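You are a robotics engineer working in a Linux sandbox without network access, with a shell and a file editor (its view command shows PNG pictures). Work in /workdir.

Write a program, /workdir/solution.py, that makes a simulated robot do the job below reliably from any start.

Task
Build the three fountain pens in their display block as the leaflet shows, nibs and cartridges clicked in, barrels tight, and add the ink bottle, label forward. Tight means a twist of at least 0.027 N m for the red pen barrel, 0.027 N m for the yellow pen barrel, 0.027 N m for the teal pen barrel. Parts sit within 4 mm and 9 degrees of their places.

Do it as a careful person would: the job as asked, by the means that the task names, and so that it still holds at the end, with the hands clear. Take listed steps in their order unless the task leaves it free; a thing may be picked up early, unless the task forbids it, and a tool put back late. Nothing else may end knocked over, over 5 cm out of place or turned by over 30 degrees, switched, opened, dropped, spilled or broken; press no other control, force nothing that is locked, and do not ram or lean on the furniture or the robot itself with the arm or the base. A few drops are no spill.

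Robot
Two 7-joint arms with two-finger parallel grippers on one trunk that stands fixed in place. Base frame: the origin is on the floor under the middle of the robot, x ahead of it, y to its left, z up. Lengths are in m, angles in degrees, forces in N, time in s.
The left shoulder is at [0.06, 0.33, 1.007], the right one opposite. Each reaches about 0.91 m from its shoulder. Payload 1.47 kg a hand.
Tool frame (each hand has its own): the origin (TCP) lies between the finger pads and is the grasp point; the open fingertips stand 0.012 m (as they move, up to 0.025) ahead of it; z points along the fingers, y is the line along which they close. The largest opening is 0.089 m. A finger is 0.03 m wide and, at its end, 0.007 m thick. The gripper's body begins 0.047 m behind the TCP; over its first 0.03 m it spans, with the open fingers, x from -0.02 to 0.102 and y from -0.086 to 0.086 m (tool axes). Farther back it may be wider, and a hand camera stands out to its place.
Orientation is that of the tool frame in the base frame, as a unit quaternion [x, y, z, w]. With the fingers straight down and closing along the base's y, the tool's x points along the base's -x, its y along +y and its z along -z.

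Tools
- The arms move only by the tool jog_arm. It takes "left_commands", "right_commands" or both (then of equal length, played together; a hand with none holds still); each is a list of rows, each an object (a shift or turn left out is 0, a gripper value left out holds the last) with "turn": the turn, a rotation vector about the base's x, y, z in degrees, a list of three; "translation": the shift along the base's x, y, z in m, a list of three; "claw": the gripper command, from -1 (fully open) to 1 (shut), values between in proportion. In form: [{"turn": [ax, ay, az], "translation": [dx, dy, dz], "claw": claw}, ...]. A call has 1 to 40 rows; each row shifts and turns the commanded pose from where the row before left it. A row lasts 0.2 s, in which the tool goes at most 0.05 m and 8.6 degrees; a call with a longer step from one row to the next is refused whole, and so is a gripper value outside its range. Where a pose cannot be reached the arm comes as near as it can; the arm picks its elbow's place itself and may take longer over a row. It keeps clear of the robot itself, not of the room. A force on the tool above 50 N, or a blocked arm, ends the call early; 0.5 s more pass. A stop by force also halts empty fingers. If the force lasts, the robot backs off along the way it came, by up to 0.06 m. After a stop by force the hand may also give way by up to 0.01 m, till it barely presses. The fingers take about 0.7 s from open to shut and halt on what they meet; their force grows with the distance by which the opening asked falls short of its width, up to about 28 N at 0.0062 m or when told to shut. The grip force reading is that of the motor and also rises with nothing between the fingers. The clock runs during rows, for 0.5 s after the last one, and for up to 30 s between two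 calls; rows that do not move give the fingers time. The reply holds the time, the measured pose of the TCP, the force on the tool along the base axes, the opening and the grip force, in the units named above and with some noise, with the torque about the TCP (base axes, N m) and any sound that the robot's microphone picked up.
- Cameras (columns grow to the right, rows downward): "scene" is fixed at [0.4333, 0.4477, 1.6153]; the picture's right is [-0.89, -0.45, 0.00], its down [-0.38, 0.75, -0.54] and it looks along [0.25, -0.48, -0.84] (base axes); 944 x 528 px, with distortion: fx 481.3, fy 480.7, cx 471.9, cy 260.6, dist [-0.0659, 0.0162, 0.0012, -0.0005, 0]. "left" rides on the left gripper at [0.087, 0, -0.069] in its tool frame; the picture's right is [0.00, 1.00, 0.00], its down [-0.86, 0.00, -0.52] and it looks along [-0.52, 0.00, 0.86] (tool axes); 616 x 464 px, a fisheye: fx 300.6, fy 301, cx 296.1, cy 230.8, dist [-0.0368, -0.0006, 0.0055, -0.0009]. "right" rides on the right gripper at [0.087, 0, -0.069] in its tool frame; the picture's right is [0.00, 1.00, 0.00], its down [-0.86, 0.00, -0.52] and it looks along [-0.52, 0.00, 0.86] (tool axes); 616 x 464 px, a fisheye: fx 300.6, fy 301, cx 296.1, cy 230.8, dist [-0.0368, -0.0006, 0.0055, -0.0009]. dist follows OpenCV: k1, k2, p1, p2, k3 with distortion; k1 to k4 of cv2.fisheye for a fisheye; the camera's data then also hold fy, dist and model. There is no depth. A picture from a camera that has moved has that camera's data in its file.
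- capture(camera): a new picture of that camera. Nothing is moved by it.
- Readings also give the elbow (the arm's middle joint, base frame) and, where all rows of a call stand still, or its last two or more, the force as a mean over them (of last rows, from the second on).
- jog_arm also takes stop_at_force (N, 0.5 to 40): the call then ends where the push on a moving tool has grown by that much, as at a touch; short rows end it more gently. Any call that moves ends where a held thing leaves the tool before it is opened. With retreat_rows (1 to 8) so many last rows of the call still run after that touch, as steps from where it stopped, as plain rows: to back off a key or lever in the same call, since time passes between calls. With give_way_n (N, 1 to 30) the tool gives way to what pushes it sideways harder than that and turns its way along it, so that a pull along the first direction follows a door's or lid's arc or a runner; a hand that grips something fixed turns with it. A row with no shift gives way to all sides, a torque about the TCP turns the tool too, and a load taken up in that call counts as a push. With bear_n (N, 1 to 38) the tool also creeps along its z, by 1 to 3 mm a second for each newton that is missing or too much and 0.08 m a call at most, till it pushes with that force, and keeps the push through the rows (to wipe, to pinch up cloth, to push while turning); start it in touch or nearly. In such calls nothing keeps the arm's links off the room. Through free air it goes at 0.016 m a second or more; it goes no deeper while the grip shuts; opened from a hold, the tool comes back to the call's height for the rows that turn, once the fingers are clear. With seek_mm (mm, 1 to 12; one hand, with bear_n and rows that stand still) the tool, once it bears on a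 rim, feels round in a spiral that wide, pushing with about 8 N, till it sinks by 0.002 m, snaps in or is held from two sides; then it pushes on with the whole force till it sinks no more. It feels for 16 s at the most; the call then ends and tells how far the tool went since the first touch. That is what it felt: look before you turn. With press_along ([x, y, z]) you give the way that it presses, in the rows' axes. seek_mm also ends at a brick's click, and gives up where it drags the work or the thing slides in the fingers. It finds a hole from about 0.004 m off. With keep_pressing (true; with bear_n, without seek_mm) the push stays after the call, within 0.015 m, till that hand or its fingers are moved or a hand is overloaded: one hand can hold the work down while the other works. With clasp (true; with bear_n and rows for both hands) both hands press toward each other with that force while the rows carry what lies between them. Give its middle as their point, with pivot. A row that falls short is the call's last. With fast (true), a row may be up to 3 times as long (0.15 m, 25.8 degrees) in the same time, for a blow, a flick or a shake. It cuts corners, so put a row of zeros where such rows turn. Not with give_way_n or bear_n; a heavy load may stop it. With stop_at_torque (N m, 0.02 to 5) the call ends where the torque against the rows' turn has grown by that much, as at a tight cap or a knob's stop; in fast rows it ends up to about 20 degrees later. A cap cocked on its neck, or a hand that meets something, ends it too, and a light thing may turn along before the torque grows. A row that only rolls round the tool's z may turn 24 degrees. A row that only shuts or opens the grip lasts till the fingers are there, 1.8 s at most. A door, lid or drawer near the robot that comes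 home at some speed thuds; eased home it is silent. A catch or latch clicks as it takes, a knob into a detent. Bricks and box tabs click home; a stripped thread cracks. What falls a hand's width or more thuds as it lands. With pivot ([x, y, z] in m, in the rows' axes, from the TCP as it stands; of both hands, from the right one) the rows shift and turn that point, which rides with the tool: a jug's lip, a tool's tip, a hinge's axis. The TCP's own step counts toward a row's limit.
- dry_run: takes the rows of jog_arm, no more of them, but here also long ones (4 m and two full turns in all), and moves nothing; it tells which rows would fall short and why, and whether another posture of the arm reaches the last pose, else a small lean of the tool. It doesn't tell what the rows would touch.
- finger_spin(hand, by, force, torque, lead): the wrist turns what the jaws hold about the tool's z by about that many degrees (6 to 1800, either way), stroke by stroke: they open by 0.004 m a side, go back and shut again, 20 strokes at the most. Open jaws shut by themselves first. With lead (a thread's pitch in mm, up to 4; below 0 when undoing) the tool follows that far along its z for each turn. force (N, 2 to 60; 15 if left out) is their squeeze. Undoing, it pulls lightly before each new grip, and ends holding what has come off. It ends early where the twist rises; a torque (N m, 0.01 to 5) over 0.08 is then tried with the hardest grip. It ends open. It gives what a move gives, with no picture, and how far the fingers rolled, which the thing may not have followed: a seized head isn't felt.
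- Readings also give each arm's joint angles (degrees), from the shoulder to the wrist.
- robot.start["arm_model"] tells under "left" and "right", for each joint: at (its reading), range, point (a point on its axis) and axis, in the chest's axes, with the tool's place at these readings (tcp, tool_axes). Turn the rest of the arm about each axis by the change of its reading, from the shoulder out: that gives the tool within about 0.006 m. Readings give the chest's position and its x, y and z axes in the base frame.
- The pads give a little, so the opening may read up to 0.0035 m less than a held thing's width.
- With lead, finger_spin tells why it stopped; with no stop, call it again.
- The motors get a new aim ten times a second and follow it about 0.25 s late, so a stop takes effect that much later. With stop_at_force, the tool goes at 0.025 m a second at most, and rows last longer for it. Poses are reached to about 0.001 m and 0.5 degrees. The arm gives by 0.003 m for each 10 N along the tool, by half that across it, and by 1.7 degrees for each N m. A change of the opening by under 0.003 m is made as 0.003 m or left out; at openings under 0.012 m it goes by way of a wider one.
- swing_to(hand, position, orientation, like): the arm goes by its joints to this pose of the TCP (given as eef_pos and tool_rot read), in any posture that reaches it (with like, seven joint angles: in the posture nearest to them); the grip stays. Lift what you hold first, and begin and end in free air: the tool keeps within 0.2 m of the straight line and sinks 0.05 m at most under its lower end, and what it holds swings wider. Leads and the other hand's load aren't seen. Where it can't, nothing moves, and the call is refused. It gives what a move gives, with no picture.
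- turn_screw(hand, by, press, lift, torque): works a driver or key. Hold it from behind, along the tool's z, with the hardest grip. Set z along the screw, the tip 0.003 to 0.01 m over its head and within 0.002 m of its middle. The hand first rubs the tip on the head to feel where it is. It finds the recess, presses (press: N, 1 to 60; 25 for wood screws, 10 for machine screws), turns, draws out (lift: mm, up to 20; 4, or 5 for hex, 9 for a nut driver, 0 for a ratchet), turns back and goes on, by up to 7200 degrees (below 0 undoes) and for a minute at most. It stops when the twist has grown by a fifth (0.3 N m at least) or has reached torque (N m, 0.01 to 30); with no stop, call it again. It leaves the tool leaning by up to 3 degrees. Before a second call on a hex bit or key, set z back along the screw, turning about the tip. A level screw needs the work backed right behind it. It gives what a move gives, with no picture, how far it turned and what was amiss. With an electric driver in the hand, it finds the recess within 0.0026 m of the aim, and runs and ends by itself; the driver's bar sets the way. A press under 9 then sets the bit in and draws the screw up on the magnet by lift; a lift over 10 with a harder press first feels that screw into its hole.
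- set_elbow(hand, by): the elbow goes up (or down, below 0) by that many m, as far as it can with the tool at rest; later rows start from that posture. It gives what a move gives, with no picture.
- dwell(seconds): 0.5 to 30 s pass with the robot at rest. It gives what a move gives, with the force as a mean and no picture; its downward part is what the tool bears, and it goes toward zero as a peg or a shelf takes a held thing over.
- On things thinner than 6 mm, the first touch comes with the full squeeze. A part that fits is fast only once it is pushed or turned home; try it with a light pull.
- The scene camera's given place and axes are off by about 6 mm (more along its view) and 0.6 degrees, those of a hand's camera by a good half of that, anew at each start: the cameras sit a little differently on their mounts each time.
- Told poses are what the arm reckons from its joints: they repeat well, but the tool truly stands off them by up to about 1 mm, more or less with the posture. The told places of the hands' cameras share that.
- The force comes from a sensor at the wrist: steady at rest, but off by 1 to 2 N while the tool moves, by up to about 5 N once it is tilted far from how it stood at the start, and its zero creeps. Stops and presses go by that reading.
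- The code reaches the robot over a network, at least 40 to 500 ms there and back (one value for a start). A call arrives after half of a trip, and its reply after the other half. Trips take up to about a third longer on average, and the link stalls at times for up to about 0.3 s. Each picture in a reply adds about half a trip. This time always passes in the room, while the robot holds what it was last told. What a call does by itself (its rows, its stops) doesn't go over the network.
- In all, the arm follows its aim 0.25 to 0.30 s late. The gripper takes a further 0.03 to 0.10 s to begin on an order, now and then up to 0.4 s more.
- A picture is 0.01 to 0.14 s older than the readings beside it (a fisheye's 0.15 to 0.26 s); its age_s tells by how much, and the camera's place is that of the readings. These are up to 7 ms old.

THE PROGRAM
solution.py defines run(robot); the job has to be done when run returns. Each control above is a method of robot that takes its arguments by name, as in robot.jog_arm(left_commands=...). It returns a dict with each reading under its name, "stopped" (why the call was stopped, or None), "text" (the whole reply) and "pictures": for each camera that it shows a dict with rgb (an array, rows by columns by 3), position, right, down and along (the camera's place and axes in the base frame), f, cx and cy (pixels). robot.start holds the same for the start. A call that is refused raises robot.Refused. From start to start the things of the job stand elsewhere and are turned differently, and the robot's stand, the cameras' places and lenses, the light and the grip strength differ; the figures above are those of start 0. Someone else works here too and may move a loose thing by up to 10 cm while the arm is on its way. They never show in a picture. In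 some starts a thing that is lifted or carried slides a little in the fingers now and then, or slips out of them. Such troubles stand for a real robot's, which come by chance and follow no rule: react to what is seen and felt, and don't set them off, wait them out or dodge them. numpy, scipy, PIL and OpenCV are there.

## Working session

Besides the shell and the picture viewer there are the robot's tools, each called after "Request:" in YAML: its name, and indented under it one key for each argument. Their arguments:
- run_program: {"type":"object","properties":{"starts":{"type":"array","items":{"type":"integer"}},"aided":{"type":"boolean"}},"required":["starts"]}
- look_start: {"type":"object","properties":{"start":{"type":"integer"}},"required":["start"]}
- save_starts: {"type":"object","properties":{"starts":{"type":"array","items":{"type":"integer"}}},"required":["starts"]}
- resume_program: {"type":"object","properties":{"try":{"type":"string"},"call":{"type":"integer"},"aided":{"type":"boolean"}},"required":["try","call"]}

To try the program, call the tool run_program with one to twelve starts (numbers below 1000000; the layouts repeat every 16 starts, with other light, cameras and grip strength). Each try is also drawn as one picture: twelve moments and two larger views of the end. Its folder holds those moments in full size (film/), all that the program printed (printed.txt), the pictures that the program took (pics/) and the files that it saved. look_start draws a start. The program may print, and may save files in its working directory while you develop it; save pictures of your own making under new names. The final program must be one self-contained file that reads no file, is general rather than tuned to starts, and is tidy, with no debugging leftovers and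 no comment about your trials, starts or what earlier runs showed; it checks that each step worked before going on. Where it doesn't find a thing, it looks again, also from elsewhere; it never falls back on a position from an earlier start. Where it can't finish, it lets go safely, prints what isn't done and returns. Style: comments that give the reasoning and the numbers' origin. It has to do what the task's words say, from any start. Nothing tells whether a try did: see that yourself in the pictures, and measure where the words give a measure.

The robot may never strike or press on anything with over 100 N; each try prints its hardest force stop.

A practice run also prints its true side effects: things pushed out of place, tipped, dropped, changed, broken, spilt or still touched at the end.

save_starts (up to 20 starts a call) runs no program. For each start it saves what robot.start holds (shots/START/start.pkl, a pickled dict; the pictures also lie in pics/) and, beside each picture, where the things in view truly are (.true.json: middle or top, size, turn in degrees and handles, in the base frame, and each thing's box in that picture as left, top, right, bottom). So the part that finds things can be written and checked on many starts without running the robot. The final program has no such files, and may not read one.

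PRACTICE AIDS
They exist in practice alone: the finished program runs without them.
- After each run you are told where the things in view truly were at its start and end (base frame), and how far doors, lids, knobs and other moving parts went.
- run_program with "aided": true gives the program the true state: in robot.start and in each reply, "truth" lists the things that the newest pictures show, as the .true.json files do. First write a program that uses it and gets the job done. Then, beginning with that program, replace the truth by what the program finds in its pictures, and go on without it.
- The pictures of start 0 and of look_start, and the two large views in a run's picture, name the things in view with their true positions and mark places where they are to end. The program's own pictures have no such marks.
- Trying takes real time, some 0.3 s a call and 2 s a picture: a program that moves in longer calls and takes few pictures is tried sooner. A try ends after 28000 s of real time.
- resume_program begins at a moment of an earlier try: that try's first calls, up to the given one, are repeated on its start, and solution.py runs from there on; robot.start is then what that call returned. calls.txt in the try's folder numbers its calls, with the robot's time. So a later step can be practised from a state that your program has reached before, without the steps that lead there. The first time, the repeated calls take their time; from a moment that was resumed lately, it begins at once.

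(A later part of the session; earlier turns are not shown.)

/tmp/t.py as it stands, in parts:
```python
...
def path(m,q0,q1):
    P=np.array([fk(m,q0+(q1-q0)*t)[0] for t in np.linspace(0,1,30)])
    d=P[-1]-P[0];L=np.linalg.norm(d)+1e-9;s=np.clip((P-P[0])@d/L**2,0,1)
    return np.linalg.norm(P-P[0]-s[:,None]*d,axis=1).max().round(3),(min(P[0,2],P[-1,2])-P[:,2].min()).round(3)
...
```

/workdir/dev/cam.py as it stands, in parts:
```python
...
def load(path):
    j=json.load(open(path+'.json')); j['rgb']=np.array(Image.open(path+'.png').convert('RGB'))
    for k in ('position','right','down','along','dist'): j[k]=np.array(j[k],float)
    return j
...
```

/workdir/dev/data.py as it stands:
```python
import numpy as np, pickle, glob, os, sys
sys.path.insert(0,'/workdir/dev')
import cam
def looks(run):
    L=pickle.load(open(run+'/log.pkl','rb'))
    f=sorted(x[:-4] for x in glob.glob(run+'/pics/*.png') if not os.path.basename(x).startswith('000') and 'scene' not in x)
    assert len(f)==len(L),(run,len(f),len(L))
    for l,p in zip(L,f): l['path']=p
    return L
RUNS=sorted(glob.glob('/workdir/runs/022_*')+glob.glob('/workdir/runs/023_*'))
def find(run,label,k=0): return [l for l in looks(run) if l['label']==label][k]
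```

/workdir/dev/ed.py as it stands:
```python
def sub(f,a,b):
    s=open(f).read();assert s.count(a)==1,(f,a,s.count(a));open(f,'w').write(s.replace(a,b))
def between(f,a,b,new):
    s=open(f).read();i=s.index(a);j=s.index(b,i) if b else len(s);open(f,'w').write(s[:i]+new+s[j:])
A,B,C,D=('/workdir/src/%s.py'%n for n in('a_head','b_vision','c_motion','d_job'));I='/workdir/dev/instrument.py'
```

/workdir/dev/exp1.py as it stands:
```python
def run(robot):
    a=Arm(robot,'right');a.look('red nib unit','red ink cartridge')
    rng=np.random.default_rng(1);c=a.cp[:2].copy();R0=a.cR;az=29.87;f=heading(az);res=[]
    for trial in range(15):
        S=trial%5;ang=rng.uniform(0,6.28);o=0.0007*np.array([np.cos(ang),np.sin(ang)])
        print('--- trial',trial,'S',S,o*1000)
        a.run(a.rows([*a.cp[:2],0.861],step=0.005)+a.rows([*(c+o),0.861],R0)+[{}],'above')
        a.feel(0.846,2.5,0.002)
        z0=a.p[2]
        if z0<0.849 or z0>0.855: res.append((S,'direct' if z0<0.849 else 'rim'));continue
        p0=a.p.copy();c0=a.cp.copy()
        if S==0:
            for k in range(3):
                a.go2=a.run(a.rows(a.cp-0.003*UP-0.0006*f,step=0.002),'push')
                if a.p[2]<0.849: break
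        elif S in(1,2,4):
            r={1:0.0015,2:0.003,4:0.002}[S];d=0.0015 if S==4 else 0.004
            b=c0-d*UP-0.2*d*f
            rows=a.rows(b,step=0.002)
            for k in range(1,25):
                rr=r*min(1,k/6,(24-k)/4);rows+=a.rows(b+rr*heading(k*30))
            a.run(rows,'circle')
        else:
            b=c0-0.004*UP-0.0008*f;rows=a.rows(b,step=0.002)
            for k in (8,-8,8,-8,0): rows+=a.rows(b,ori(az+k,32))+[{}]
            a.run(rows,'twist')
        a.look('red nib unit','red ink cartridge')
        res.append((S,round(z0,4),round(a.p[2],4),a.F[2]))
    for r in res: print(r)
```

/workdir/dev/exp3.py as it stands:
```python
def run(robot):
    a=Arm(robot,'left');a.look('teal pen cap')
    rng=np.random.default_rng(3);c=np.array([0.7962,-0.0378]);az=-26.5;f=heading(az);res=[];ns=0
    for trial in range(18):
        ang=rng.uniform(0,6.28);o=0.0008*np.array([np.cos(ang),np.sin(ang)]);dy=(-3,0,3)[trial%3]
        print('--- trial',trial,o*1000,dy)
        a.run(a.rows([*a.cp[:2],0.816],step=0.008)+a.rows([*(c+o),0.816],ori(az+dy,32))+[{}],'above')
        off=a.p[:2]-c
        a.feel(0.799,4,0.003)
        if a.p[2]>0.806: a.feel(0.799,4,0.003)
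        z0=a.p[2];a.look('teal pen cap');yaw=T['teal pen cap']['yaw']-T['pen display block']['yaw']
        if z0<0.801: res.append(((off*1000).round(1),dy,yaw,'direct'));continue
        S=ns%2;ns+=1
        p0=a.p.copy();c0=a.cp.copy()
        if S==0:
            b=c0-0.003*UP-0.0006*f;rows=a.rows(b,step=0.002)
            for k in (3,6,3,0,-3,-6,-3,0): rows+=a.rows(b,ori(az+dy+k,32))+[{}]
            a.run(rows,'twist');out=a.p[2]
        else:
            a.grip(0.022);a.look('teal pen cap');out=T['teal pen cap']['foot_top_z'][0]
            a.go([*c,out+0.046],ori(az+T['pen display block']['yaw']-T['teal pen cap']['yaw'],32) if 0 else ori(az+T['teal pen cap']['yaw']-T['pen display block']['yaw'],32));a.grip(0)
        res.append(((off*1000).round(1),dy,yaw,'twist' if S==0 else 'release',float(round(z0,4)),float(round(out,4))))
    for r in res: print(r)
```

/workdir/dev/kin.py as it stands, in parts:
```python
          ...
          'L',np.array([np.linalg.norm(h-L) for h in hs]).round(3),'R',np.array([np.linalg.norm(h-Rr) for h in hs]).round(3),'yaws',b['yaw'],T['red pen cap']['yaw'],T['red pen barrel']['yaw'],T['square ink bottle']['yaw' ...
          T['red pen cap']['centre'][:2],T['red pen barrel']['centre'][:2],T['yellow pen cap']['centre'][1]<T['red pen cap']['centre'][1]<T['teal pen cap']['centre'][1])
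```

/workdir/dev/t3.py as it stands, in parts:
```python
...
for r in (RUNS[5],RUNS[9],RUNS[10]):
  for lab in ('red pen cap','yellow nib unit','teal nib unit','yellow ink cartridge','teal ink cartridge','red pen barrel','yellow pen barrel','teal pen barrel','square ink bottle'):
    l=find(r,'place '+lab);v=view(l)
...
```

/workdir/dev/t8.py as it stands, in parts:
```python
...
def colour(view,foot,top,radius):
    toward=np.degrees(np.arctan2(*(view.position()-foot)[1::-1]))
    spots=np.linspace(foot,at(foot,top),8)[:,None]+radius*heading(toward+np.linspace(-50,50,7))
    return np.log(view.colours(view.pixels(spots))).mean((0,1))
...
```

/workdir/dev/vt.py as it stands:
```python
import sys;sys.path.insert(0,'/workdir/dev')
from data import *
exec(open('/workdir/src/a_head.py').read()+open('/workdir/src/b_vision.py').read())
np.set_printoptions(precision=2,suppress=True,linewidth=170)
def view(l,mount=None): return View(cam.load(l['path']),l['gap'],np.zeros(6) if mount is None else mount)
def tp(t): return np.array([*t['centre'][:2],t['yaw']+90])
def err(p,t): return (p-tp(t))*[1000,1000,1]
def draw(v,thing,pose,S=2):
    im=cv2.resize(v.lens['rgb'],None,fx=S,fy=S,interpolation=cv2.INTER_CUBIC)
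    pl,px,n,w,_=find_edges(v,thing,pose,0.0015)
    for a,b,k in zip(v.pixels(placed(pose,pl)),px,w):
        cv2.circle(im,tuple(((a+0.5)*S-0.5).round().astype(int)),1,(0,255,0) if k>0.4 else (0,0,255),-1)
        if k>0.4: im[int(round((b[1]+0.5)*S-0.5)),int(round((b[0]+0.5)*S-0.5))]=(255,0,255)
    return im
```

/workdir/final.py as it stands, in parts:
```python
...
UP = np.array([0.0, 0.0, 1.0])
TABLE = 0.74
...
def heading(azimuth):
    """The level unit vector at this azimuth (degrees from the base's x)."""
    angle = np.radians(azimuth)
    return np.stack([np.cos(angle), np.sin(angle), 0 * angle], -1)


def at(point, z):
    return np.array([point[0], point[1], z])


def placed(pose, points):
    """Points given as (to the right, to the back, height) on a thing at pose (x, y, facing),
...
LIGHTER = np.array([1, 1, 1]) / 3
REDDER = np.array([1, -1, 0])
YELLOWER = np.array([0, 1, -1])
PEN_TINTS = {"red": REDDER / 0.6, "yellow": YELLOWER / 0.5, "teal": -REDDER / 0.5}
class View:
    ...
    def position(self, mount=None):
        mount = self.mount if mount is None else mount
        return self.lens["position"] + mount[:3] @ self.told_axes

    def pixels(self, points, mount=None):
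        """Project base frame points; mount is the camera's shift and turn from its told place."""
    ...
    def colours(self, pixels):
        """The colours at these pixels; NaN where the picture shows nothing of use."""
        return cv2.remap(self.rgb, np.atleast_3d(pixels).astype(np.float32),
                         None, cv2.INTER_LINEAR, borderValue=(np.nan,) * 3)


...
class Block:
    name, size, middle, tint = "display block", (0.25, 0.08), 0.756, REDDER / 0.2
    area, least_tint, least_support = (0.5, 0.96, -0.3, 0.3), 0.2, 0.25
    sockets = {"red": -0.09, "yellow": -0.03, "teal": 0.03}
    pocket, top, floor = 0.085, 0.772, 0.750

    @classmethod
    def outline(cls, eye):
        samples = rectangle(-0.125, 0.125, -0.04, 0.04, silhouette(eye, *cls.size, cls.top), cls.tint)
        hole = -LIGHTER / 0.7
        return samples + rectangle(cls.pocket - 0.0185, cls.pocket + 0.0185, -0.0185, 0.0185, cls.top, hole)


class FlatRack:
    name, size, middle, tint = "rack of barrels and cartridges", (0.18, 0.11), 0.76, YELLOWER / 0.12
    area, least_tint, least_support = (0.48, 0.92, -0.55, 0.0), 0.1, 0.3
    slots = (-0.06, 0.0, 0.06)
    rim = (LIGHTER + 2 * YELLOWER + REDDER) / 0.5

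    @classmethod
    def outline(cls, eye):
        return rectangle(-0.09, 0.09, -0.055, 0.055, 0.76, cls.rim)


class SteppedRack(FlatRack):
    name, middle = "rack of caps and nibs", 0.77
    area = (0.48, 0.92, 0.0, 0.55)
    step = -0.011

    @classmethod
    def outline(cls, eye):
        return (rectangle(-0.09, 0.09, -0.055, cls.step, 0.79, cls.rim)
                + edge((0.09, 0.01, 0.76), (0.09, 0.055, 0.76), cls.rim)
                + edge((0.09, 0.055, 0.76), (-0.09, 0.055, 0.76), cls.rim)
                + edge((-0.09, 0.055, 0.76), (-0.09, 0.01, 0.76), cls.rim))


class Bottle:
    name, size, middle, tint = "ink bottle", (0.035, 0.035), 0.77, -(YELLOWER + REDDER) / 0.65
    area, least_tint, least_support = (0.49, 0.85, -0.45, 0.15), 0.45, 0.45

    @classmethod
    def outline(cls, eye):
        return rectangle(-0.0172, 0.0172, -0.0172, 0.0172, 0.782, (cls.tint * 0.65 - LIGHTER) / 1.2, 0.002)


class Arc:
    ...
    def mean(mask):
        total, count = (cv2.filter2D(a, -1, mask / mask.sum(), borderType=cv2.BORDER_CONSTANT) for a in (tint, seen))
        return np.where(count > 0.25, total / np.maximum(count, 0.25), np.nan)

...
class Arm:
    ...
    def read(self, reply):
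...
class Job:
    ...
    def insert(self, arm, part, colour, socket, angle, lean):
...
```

```bash
cd /workdir; cat > dev/t12.py <<'E'
from vt import *
NM={'cap':'pen cap','nib':'nib unit','cart':'ink cartridge','barrel':'pen barrel'}
B={'cap':[('own',.034,.052,.008),('gold',.057,.061,.008)],'nib':[('own',.027,.031,.008),('gold',.035,.041,.0054)],'cart':[('own',.02,.036,.0036),('white',.0405,.0425,.0036)],'barrel':[('own',.02,.06,.008),('gold',.076,.079,.003)]}
T=np.array([LIGHTER,REDDER,YELLOWER])
S={}
def add(k,v,P,ref):
    c=np.log(v.colours(v.pixels(P))).reshape(-1,3)
    if np.isfinite(c).all(): S.setdefault(k,[]).append(T@(c.mean(0)-ref))
refs=[]
for run in sorted(glob.glob('/workdir/runs/03[27]_*')):
    L=looks(run)
    for l in L:
        if 'read_colours' not in l['label']: continue
        v=view(l,l['mount']);t=l['truth']
        x,y=np.meshgrid(np.arange(0.53,0.88,0.004),np.arange(-0.55,0.55,0.004))
        ref=np.nanmedian(np.log(v.colours(v.pixels(np.stack([x,y,0*x+TABLE],-1)))),(0,1));refs.append(T@ref)
        for p in (('cap','nib') if l['hand']=='left' else ('cart','barrel')):
            for c in PEN_TINTS:
                o=t[c+' '+NM[p]];f=at(o['centre'],o['foot_top_z'][0]);d=v.position()-f
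                for k,a,b,r in B[p]:
                    side=r*heading(np.degrees(np.arctan2(d[1],d[0]))+np.linspace(-40,40,5))
                    add((c if k=='own' else k,p),v,np.linspace(f+a*UP,f+b*UP,4)[:,None]+side,ref)
        r=t['rackL' if l['hand']=='left' else 'rackR'];add(('rack',l['hand']),v,placed(tp(r),[[(u,-0.045,0.79 if l['hand']=='left' else 0.76) for u in (-.03,.03)]]),ref)
        add(('block',l['hand']),v,placed(tp(t['pen display block']),[[(u,0,0.772) for u in (-.06,0)]]),ref)
for k in sorted(S):
    a=np.array(S[k]);print(k,len(a),'mean',a.mean(0),'sd',a.std(0),'min',a.min(0),'max',a.max(0))
a=np.array(refs);print(a.mean(0),a.std(0),a.min(0),a.max(0))
E
cd dev; python3 t12.py
```

```text
('block', 'left') 29 mean [-0.05  0.16 -0.06] sd [0.13 0.05 0.03] min [-0.25  0.04 -0.12] max [ 0.22  0.26 -0.01]
('block', 'right') 35 mean [-0.16  0.24  0.  ] sd [0.04 0.03 0.03] min [-0.26  0.17 -0.06] max [-0.06  0.27  0.04]
('gold', 'barrel') 105 mean [-0.25  0.06  0.24] sd [0.09 0.09 0.1 ] min [-0.43 -0.23 -0.  ] max [-0.08  0.28  0.47]
('gold', 'cap') 87 mean [-0.37  0.14  0.11] sd [0.06 0.16 0.12] min [-0.52 -0.59 -0.22] max [-0.16  0.49  0.42]
('gold', 'nib') 87 mean [-0.38  0.11  0.1 ] sd [0.09 0.22 0.15] min [-0.61 -0.53 -0.2 ] max [-0.23  0.47  0.41]
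('rack', 'left') 29 mean [0.06 0.05 0.09] sd [0.03 0.01 0.01] min [-0.02  0.03  0.07] max [0.16 0.06 0.11]
('rack', 'right') 35 mean [0.09 0.04 0.08] sd [0.03 0.02 0.01] min [-0.01 -0.03  0.04] max [0.14 0.06 0.1 ]
('red', 'barrel') 35 mean [-0.44  0.5  -0.21] sd [0.05 0.05 0.04] min [-0.53  0.35 -0.28] max [-0.32  0.61 -0.14]
('red', 'cap') 29 mean [-0.47  0.38 -0.15] sd [0.05 0.05 0.04] min [-0.56  0.29 -0.21] max [-0.36  0.47 -0.04]
('red', 'cart') 35 mean [-0.4   0.37 -0.17] sd [0.06 0.08 0.05] min [-0.49  0.23 -0.25] max [-0.25  0.5  -0.07]
('red', 'nib') 29 mean [-0.35  0.23 -0.12] sd [0.14 0.12 0.08] min [-0.61  0.05 -0.26] max [-0.12  0.49  0.01]
('teal', 'barrel') 35 mean [-0.36 -0.62 -0.17] sd [0.05 0.07 0.02] min [-0.45 -0.79 -0.2 ] max [-0.2  -0.52 -0.14]
('teal', 'cap') 29 mean [-0.42 -0.41 -0.13] sd [0.06 0.08 0.02] min [-0.53 -0.56 -0.16] max [-0.32 -0.26 -0.08]
('teal', 'cart') 35 mean [-0.29 -0.47 -0.14] sd [0.14 0.07 0.02] min [-0.46 -0.61 -0.19] max [ 0.07 -0.27 -0.07]
('teal', 'nib') 29 mean [-0.28 -0.25 -0.08] sd [0.13 0.18 0.07] min [-0.5  -0.56 -0.18] max [-0.    0.03  0.06]
('white', 'cart') 105 mean [ 0.07 -0.05 -0.02] sd [0.13 0.2  0.14] min [-0.42 -0.69 -0.2 ] max [0.41 0.46 0.47]
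('yellow', 'barrel') 35 mean [-0.2   0.09  0.38] sd [0.06 0.02 0.08] min [-0.3   0.03  0.24] max [-0.05  0.12  0.56]
('yellow', 'cap') 29 mean [-0.29  0.1   0.27] sd [0.06 0.01 0.07] min [-0.41  0.09  0.15] max [-0.18  0.13  0.43]
('yellow', 'cart') 35 mean [-0.13  0.06  0.3 ] sd [0.06 0.02 0.07] min [-0.26  0.    0.19] max [0.04 0.09 0.43]
('yellow', 'nib') 29 mean [-0.13  0.06  0.28] sd [0.08 0.01 0.09] min [-0.35  0.05  0.07] max [-0.01  0.08  0.41]
[4.62 0.13 0.13] [0.12 0.04 0.03] [ 4.18 -0.02  0.01] [4.88 0.2  0.19]
```

```bash
cd /workdir/dev; cat > t13.py <<'E'
from vt import *
from PIL import Image
L=looks('/workdir/runs/038_start0');T=L[-1]['truth']
def get(n): return [l for l in L if n in l['path']][0]
ims=[]
for pic,name,az in (('189_left','teal pen cap',-46),('189_left','yellow pen cap',22),('208_right','yellow pen cap',22),('189_left','red nib unit',-43),('192_left','teal nib unit',-45),('189_left','red ink cartridge',None),('208_right','yellow ink cartridge',None),('210_right','teal pen barrel',-102),('189_left','red pen barrel',None)):
    l=get(pic);v=view(l,l['mount']);t=T[name];c=np.array(t['centre']);a=UP if az is None else heading(az)
    ray=c-v.position();s=np.cross(a,ray);s/=np.linalg.norm(s);n=np.cross(a,s);r=t['size'][0]/2
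    U,V=np.meshgrid(np.arange(-.05,.05,.0001),np.arange(-.014,.014,.0001))
    P=c+U[...,None]*a+V[...,None]*s+n*(np.sqrt(np.maximum(r*r-V*V,0)))[...,None]*(1 if n@ray<0 else -1)
    m=v.pixels(P).astype(np.float32);im=cv2.remap(v.lens['rgb'],m[...,0],m[...,1],cv2.INTER_CUBIC)
    for k in range(0,90,10):
        x=int((k/1000-t['size'][2]/2+.05)*1e4);cv2.line(im,(x,0),(x,25),(0,255,0));cv2.putText(im,str(k),(x+2,20),0,.5,(0,255,0))
    ims.append(im)
ims.append(ims[0]*0)
Image.fromarray(np.vstack([np.hstack(ims[k:k+2]) for k in range(0,10,2)])).save('/tmp/m.png')
E
python3 t13.py
```

```text
(no output)
```

View /tmp/m.png

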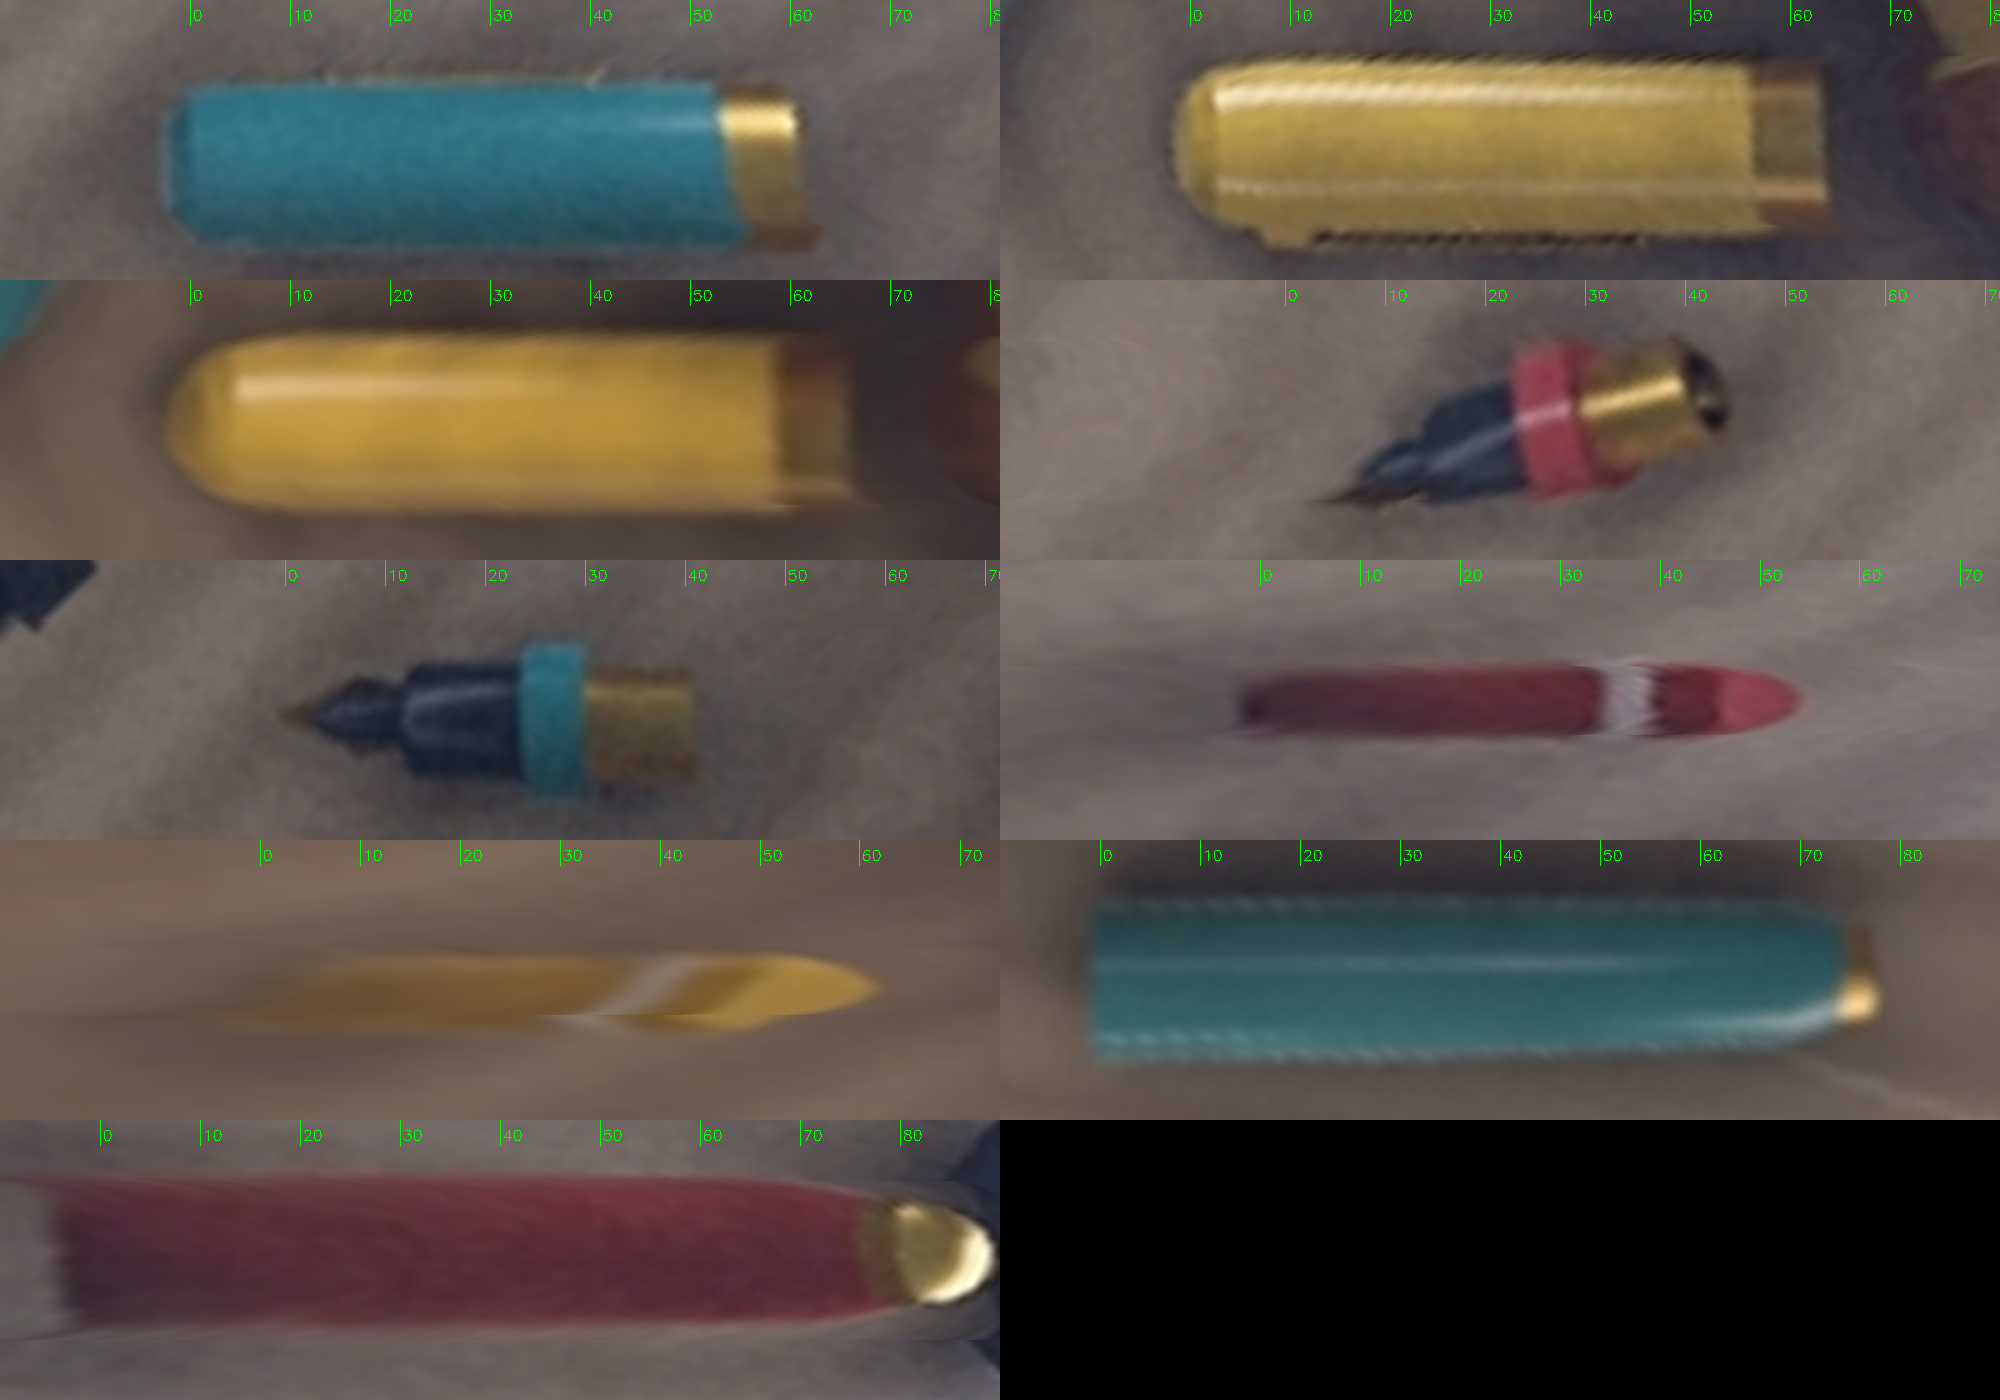

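```bash
cd /workdir; cat > src/b2_stray.py <<'E'
# ---------------------------------------------------------------- seeing a part that has got away

# The paints against the table, as (lighter, redder, yellower). Lightness goes with the light and
# with glints, so it counts for less than the tints.
PAINTS = {"red": (-0.35, 0.4, -0.17), "yellow": (0, 0.08, 0.3), "teal": (-0.25, -0.45, -0.15),
          "gold": (-0.4, 0.1, 0.2), "white": (0.3, -0.1, -0.13), "black": (-0.7, -0.15, -0.2), None: (0, 0, 0)}
PAINT_AXES, PAINT_WEIGHTS = np.array([LIGHTER, REDDER, YELLOWER]).T, np.array([0.15, 1, 1])


class Relief:
    """How high the things on the table stand, on a grid."""
    cell, origin = 0.002, np.array([0.2, -0.8])

    def __init__(self, poses, posts):
        """poses are the things' that have boxes, posts the tops of the upright parts."""
        grid = self.origin + self.cell * np.indices((450, 800)).transpose(1, 2, 0)
        self.heights = np.full(grid.shape[:2], TABLE)
        for thing, pose in poses.items():
            right, back = ((grid - pose[:2]) @ heading(pose[2] + turn)[:2] for turn in (-90, 0))
            for behind, top in thing.tops:
                inside = (abs(right) < thing.size[0] / 2) & (back > -thing.size[1] / 2) & (back < behind)
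                self.heights[inside] = np.maximum(self.heights[inside], top)
        for post in posts:
            inside = np.linalg.norm(grid - post[:2], axis=2) < 0.01
            self.heights[inside] = np.maximum(self.heights[inside], post[2])

    def under(self, points):
        cells = np.clip((points[..., :2] - self.origin) / self.cell + 0.5, 0, np.subtract(self.heights.shape, 1))
        return self.heights[cells[..., 0].astype(int), cells[..., 1].astype(int)]


def unit(vectors):
    return vectors / np.linalg.norm(vectors, axis=-1, keepdims=True)


def match(seen, expected):
    """How much of the expected difference of paints is seen; two thirds of it count as all."""
    weighted = expected * PAINT_WEIGHTS
    return np.clip(1.5 * (seen * weighted).sum(-1) / (expected * weighted).sum(-1), -0.5, 1)


def likeness(views, relief, bands, colour, feet, axes):
    """For rows of feet and axes, how well a part that lies so agrees with the views; 1 at best.
    Its near side must stand out from what is on both sides of it, and its bands from each other."""
    samples, start = [], 0
    for end, radius, paint in bands:
        count = 2 + int((end - start) / 0.012)
        samples += [(z, radius, paint or colour) for z in np.linspace(start + 0.0015, end - 0.0015, count)]
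        start = end
    heights, radii, names = zip(*samples)
    radii, paints = np.array(radii)[:, None], np.array([PAINTS[name] for name in (None, *names, None)])
    steps = np.diff(paints, axis=0)
    changes = steps.any(1)
    centres = feet[:, None] + np.array([-0.0015, *heights, start + 0.0015])[:, None] * axes[:, None]
    above = centres[..., 2] - relief.under(centres)
    across, along = [], []
    for view in views:
        ray = feet - view.position()
        side = unit(np.cross(ray, axes))[:, None]
        near = np.cross(side, axes[:, None])
        # Past the end that points at the camera, the view is free only beyond the far rim.
        away = np.sign((ray * axes).sum(1))[:, None, None]
        spots = centres + near * np.concatenate([-away * radii[0], radii + 0 * away, away * radii[-1]], 1)
        seen, left, right = (np.log(view.colours(view.pixels(points))) @ PAINT_AXES for points in (
            spots, spots[:, 1:-1] - (radii + 0.002) * side, spots[:, 1:-1] + (radii + 0.002) * side))
        seen[:, 1:-1][above[:, 1:-1] < 0] = np.nan
        across.append(np.minimum(*(match(seen[:, 1:-1] - flank, paints[1:-1]) for flank in (left, right))))
        along.append(match(np.diff(seen, axis=1)[:, changes], steps[changes]))
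    # A part in a hole shows only half of itself; one that rests on nothing is a phantom.
    shares = [np.nansum(scores, (0, 2)) / np.maximum(np.isfinite(scores).sum((0, 2)), 0.6 * np.size(scores) / len(feet))
              for scores in (across, along)]
    floating = np.maximum((above[:, 1:-1] - radii[:, 0]).min(1) - 0.001, 0)
    return 0.6 * shares[0] + 0.4 * shares[1] - 20 * floating


def coloured_spots(views, relief, colour, count=5):
    """The places over the table, outside the known things, at which all views show most of a small
    patch of this colour."""
    grid = np.mgrid[0.5:0.92:0.004, -0.6:0.6:0.004, TABLE + 0.005:0.87:0.006].reshape(3, -1).T
    grid = grid[grid[:, 2] > relief.under(grid)]
    votes = np.zeros(len(grid))
    for view in views:
        tint = np.nan_to_num(np.log(view.rgb) @ PEN_TINTS[colour], nan=-9)
        patches = cv2.morphologyEx(tint, cv2.MORPH_TOPHAT, np.ones((35, 35))) * np.isfinite(view.rgb[..., 0])
        column, row = view.pixels(grid).round().astype(int).T
        votes += np.clip(patches[np.clip(row, 0, len(tint) - 1), np.clip(column, 0, tint.shape[1] - 1)], 0, 1) ** 0.5
    for _ in range(count):
        spot = grid[votes.argmax()]
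        votes[np.linalg.norm(grid - spot, axis=1) < 0.03] = 0
        yield spot


def find_stray(views, relief, bands, colour):
    """The foot and the axis (from foot to top) of a part that may lie any way, and its likeness.
    Random poses through each coloured spot are drawn, then ever nearer ones round the best."""
    random, length, results = np.random.default_rng(0), bands[-1][0], []
    for spot in coloured_spots(views, relief, colour):
        # Most parts come to rest level or upright.
        axes = unit(random.normal(size=(3000, 3)) * np.repeat([[1, 1, 0.05], [1, 1, 1], [0.03, 0.03, 1]], 1000, 0))
        middles = spot + random.uniform(-0.4, 0.4, (3000, 1)) * length * axes + random.normal(0, 0.003, (3000, 3))
        for spread in 0.003 * 0.75 ** np.arange(8):
            scores = likeness(views, relief, bands, colour, middles - length / 2 * axes, axes)
            best = np.repeat(scores.argsort()[:-31:-1], 20)
            result = (middles[best[0]] - length / 2 * axes[best[0]], axes[best[0]], scores[best[0]])
            middles = middles[best] + random.normal(0, spread, (600, 3))
            axes = unit(axes[best] + random.normal(0, 2 * spread / length, (600, 3)))
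            axes[::5] *= -1  # the ends look much alike
        results.append(result)
    return max(results, key=lambda result: result[2]) if not ALL else results
ALL=True
E
python3 - <<'E'
import sys;sys.path.insert(0,'/workdir/dev')
from ed import *
sub(B,"    pocket, top, floor = 0.085, 0.772, 0.750\n","    pocket, top, floor = 0.085, 0.772, 0.750\n    tops = [(0.04, top)]  # how far back it is how high\n")
sub(B,"    slots = (-0.06, 0.0, 0.06)\n","    slots, tops = (-0.06, 0.0, 0.06), [(0.055, 0.76)]\n")
sub(B,"    step = -0.011\n","    step = -0.011\n    tops = [(step, 0.79), (0.055, 0.76)]\n")
sub(B,"0.45, 0.45\n","0.45, 0.45\n    tops = [(0.0175, 0.801)]\n")
E
cat > dev/t14.py <<'E'
from vt import *
import time
exec(open('/workdir/src/b2_stray.py').read())
BANDS={'pen cap':((0.055,0.0082,None),(0.062,0.0082,'gold')),'nib unit':((0.013,0.003,'black'),(0.025,0.0055,'black'),(0.0315,0.008,None),(0.043,0.0054,'gold')),
'ink cartridge':((0.037,0.0036,None),(0.042,0.0036,'white'),(0.048,0.0036,None)),'pen barrel':((0.062,0.008,None),(0.076,0.0065,None),(0.08,0.004,'gold'))}
L=looks('/workdir/runs/038_start0');T=L[-1]['truth']
def get(n): l=[l for l in L if n in l['path']][0];return view(l,l['mount'])
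poses={Block:tp(T['pen display block']),SteppedRack:tp(T['rackL']),FlatRack:tp(T['rackR']),Bottle:tp(T['square ink bottle'])}
R=Relief(poses,[])
for p in BANDS:
  for c in PEN_TINTS:
    t=T[c+' '+p];y=t['centre'][1]
    vs=[get(n) for n in (('185_left','192_left','176_left','181_left') if y>0.3 else ('189_left','208_right','187_left','181_left') if y>-0.2 else ('210_right','203_right','195_right','199_right'))]
    t0=time.time();res=find_stray(vs,R,BANDS[p],c);res.sort(key=lambda r:-r[2])
    print(c,p,t['yaw']-90,t['tilt'],'%.1fs'%(time.time()-t0),' | '.join('%.2f %s az %d tilt %d'%(s,((f+a*BANDS[p][-1][0]/2-t['centre'])*1000).round(),np.degrees(np.arctan2(a[1],a[0])),np.degrees(np.arccos(a[2]))) for f,a,s in res[:3]))
E
cd dev; python3 t14.py
```

```text
red pen cap 20.0 90 0.7s 0.95 [1. 2. 1.] az 19 tilt 89 | 0.95 [2. 2. 1.] az 19 tilt 89 | 0.84 [-107.   26.  -12.] az -43 tilt 55
yellow pen cap 22.0 90 0.7s 0.97 [ 2.  2. -1.] az 23 tilt 86 | 0.97 [ 2.  2. -1.] az 24 tilt 86 | 0.81 [-85.  85. -16.] az 30 tilt 11
teal pen cap -46.0 90 0.7s 0.97 [ 2.  3. -4.] az -46 tilt 88 | 0.97 [ 2.  3. -3.] az -47 tilt 88 | 0.86 [1. 3. 8.] az -44 tilt 112
red nib unit -43.0 84 0.8s 0.83 [ 1.  5. -5.] az -61 tilt 81 | 0.41 [ 72. -32.  -6.] az 32 tilt 81 | 0.37 [  68. -206.    7.] az -76 tilt 18
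yellow nib unit -135.0 84 0.8s 0.60 [ 81. 195. -11.] az 50 tilt 19 | 0.52 [184. 118.  -9.] az 18 tilt 47 | 0.51 [156. 109.  -8.] az -152 tilt 71
teal nib unit -45.0 84 0.8s 0.78 [1. 2. 0.] az -44 tilt 68 | 0.61 [133. -55.  20.] az -13 tilt 153 | 0.56 [ 108. -173.   15.] az -94 tilt 137
red ink cartridge -120.0 0 0.7s 0.65 [ 2.  1. -2.] az 69 tilt 2 | 0.57 [-66. 200. -14.] az 88 tilt 145 | 0.55 [ 28. 168. -23.] az 143 tilt 67
yellow ink cartridge -158.0 0 0.7s 0.66 [ 0.  0. -2.] az -39 tilt 2 | 0.60 [-47. 267. -11.] az 102 tilt 152 | 0.57 [ 29. 186. -19.] az 22 tilt 111
teal ink cartridge -212.0 0 0.7s 0.59 [ 131. -164.  -12.] az -83 tilt 142 | 0.49 [ 94. 362.  -9.] az 79 tilt 142 | 0.49 [170. -97. -30.] az -158 tilt 64
red pen barrel -157.0 0 0.8s 0.97 [-1.  0. -2.] az 40 tilt 2 | 0.77 [113. 211. -35.] az 23 tilt 102 | 0.77 [109. 213. -47.] az 0 tilt 48
yellow pen barrel -178.0 0 0.8s 0.86 [ 0. -0. -6.] az -81 tilt 1 | 0.86 [ 0. -1. -4.] az 32 tilt 1 | 0.86 [ 1.  1. -6.] az -88 tilt 1
teal pen barrel 78.0 90 0.8s 0.86 [ 3.  6. -6.] az 74 tilt 93 | 0.82 [ 1.  0. -5.] az -101 tilt 95 | 0.78 [-5. -5. 11.] az -79 tilt 142
```

```bash
cd /workdir; python3 - <<'E'
import sys;sys.path.insert(0,'/workdir/dev')
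from ed import *
S='/workdir/src/b2_stray.py'
between(S,'def match(','def coloured_spots','''def match(seen, expected):
    """How much of the expected difference of paints is seen, less what is seen besides: up to 1."""
    share = (seen * expected).sum(-1) / (expected ** 2).sum(-1)
    besides = np.linalg.norm(seen - share[..., None] * expected, axis=-1) / np.linalg.norm(expected, axis=-1)
    return np.tanh(1.5 * np.maximum(share - 0.4 * besides, -0.2))


def likeness(views, relief, bands, colour, feet, axes, slack):
    """For rows of feet and axes, how well a part that lies so agrees with the views; 1 at best.
    To within slack, it must stand out from what is on both sides of it, and its bands from each other."""
    samples, start = [], 0
    for end, radius, paint in bands:
        inset, count = min(slack, (end - start) / 2), 2 + int((end - start) / 0.012)
        samples += [(z, radius, paint or colour) for z in np.linspace(start + inset, end - inset, count)]
        start = end
    heights, radii, names = zip(*samples)
    radii = np.array(radii)[:, None]
    paints = np.array([PAINTS[name] for name in (None, *names, None)]) * PAINT_WEIGHTS
    steps = np.diff(paints, axis=0)
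    changes = steps.any(1)
    centres = feet[:, None] + np.array([-slack, *heights, start + slack])[:, None] * axes[:, None]
    middles = centres[:, 1:-1]
    above = middles[..., 2] - relief.under(middles)
    in_hole = (above < 0) & (axes[:, 2:] > 0.95) & (feet[:, 2:] > TABLE)
    across, along = [], []
    for view in views:
        def paint_at(points):
            return np.log(view.colours(view.pixels(points))) @ PAINT_AXES * PAINT_WEIGHTS

        ray = feet - view.position()
        side = unit(np.cross(ray, axes))[:, None]
        near = np.cross(side, axes[:, None])
        inner = np.maximum(radii - slack, 0)
        surface = np.where(in_hole[..., None], np.nan, middles + near * np.sqrt(radii ** 2 - inner ** 2))
        across.append(np.minimum(*(match(paint_at(surface + inner * way) - paint_at(surface + (radii + slack) * way),
                                         paints[1:-1]) for way in (side, -side))))
        # Past the end that points at the camera, the view is free only beyond the far rim.
        away = np.sign((ray * axes).sum(1))[:, None, None]
        line = paint_at(centres + near * np.concatenate([-away * radii[0], radii + 0 * away, away * radii[-1]], 1))
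        line[:, 1:-1][in_hole] = np.nan
        along.append(match(np.diff(line, axis=1)[:, changes], steps[changes]))
    # A part in a hole shows only half of itself. Any other one rests on something.
    shares = [np.nansum(scores, (0, 2)) / np.maximum(np.isfinite(scores).sum((0, 2)), 0.6 * np.size(scores) / len(feet))
              for scores in (across, along)]
    gap = (above - radii[:, 0] * np.hypot(axes[:, :1], axes[:, 1:2]) - slack * abs(axes[:, 2:])).min(1)
    return 0.6 * shares[0] + 0.4 * shares[1] - 30 * np.maximum(abs(gap) - slack, 0) * ~in_hole.any(1)


''')
sub(S,"for spread in 0.003 * 0.75 ** np.arange(8):","for spread in 0.003 * 0.8 ** np.arange(10):")
sub(S,"middles - length / 2 * axes, axes)\n","middles - length / 2 * axes, axes, 0.0012 + spread)\n")
sub(S,"np.array([0.15, 1, 1])","np.array([0.35, 1, 1])")
E
cd dev; python3 t14.py
```

```text
red pen cap 20.0 90 1.2s 0.56 [ 2.  2. -1.] az 20 tilt 89 | 0.56 [ 2.  2. -1.] az 20 tilt 89 | 0.37 [-110. -207.   24.] az -47 tilt 179
yellow pen cap 22.0 90 1.1s 0.62 [ 2.  1. -1.] az 22 tilt 90 | 0.61 [ 2.  1. -1.] az 22 tilt 89 | 0.16 [-105.   75.   -1.] az 19 tilt 90
teal pen cap -46.0 90 1.1s 0.75 [ 2.  3. -1.] az -46 tilt 89 | 0.75 [ 2.  2. -1.] az -46 tilt 89 | 0.58 [1. 3. 9.] az -45 tilt 109
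red nib unit -43.0 84 1.3s 0.47 [2. 1. 0.] az -57 tilt 76 | 0.12 [119. -22.   2.] az 45 tilt 82 | 0.11 [ 70. -30.   2.] az 10 tilt 94
yellow nib unit -135.0 84 1.3s 0.23 [ 77. 201.   1.] az -58 tilt 74 | 0.14 [152. 115.  -1.] az -134 tilt 88 | 0.13 [188. 111.   3.] az 145 tilt 108
teal nib unit -45.0 84 1.2s 0.54 [2. 2. 1.] az -40 tilt 79 | 0.20 [ 114. -165.   31.] az 43 tilt 35 | 0.17 [126. -53.  31.] az 166 tilt 31
red ink cartridge -120.0 0 1.1s 0.44 [ 1.  1. -1.] az 52 tilt 2 | 0.24 [-65. 198.  -2.] az -86 tilt 25 | 0.22 [ 28. 185. -15.] az 20 tilt 104
yellow ink cartridge -158.0 0 1.1s 0.46 [1. 1. 0.] az 83 tilt 1 | 0.28 [ 29. 184. -15.] az 21 tilt 100 | 0.28 [ 29. 184. -16.] az 21 tilt 98
teal ink cartridge -212.0 0 1.1s 0.31 [ 94. 361.  -2.] az 88 tilt 158 | 0.29 [ 131. -158.   -3.] az 99 tilt 36 | 0.28 [ 130. -158.   -4.] az 100 tilt 36
red pen barrel -157.0 0 1.3s 0.58 [-0.  2. -1.] az 92 tilt 0 | 0.26 [100. 202. -29.] az 15 tilt 83 | 0.26 [100. 202. -29.] az 16 tilt 82
yellow pen barrel -178.0 0 1.3s 0.60 [ 0.  1. -0.] az 41 tilt 2 | 0.60 [ 0.  1. -0.] az 43 tilt 2 | 0.60 [ 0.  1. -1.] az 49 tilt 2
teal pen barrel 78.0 90 1.3s 0.42 [ 0.  1. -0.] az -105 tilt 87 | 0.41 [-0.  1.  0.] az -106 tilt 87 | 0.38 [-60. 521.   9.] az 122 tilt 110
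```

```bash
cd /workdir; python3 - <<'E'
import json,glob,pickle
for r in sorted(glob.glob('runs/03[27]_*')):
    T=pickle.load(open(r+'/log.pkl','rb'))[-1]['truth']
    print(r[-7:],' | '.join('%s %s %s %d'%(n[:8],t['centre'][:2],t['size'][:2],t['yaw']) for n,t in T.items() if not any(k in n for k in('pen','nib','ink','rack'))), T['rackL']['centre'][:2])
E
```

```text
start49 leaflet [0.997, 0.103] [0.42, 0.193] -84 [0.616, 0.24]
start51 pack of  [0.566, -0.87] [0.15, 0.02] -90 | leaflet [1.018, 0.03] [0.42, 0.193] -103 [0.702, 0.274]
start52 leaflet [1.006, 0.008] [0.42, 0.193] -102 [0.675, 0.262]
start54 pack of  [0.7, -0.737] [0.15, 0.02] 180 | leaflet [1.017, -0.062] [0.42, 0.193] -94 [0.656, 0.246]
start55 leaflet [1.052, 0.0] [0.42, 0.193] -97 [0.612, 0.163]
start56 leaflet [0.997, 0.039] [0.42, 0.193] -101 [0.665, 0.257]
start57 pack of  [0.566, -0.87] [0.15, 0.02] -90 | leaflet [1.042, -0.02] [0.42, 0.193] -89 [0.682, 0.298]
start58 leaflet [1.028, 0.007] [0.42, 0.193] -85 [0.617, 0.235]
start59 leaflet [1.048, -0.059] [0.42, 0.193] -90 [0.714, 0.238]
start60 pack of  [0.566, -0.87] [0.15, 0.02] -90 | leaflet [0.983, -0.003] [0.42, 0.193] -82 [0.736, 0.283]
start61 leaflet [1.031, 0.04] [0.42, 0.193] -89 [0.684, 0.273]
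start63 leaflet [1.006, 0.07] [0.42, 0.193] -101 [0.594, 0.199]
start49 leaflet [0.997, 0.103] [0.42, 0.193] -84 [0.616, 0.241]
start55 leaflet [1.052, 0.0] [0.42, 0.193] -97 [0.613, 0.164]
start56 leaflet [0.997, 0.039] [0.42, 0.193] -101 [0.665, 0.257]
start64 leaflet [1.033, -0.025] [0.42, 0.193] -93 [0.684, 0.28]
start65 pack of  [0.7, -0.736] [0.15, 0.02] -180 | leaflet [0.997, 0.103] [0.42, 0.193] -84 [0.61, 0.235]
start66 leaflet [1.023, 0.115] [0.42, 0.193] -91 [0.709, 0.284]
start67 leaflet [1.018, 0.03] [0.42, 0.193] -103 [0.702, 0.27]
start68 leaflet [1.006, 0.008] [0.42, 0.193] -102 [0.675, 0.261]
start69 pack of  [0.566, -0.87] [0.15, 0.02] -90 | leaflet [1.016, -0.068] [0.42, 0.193] -102 [0.607, 0.193]
start70 leaflet [1.017, -0.062] [0.42, 0.193] -94 [0.656, 0.246]
```

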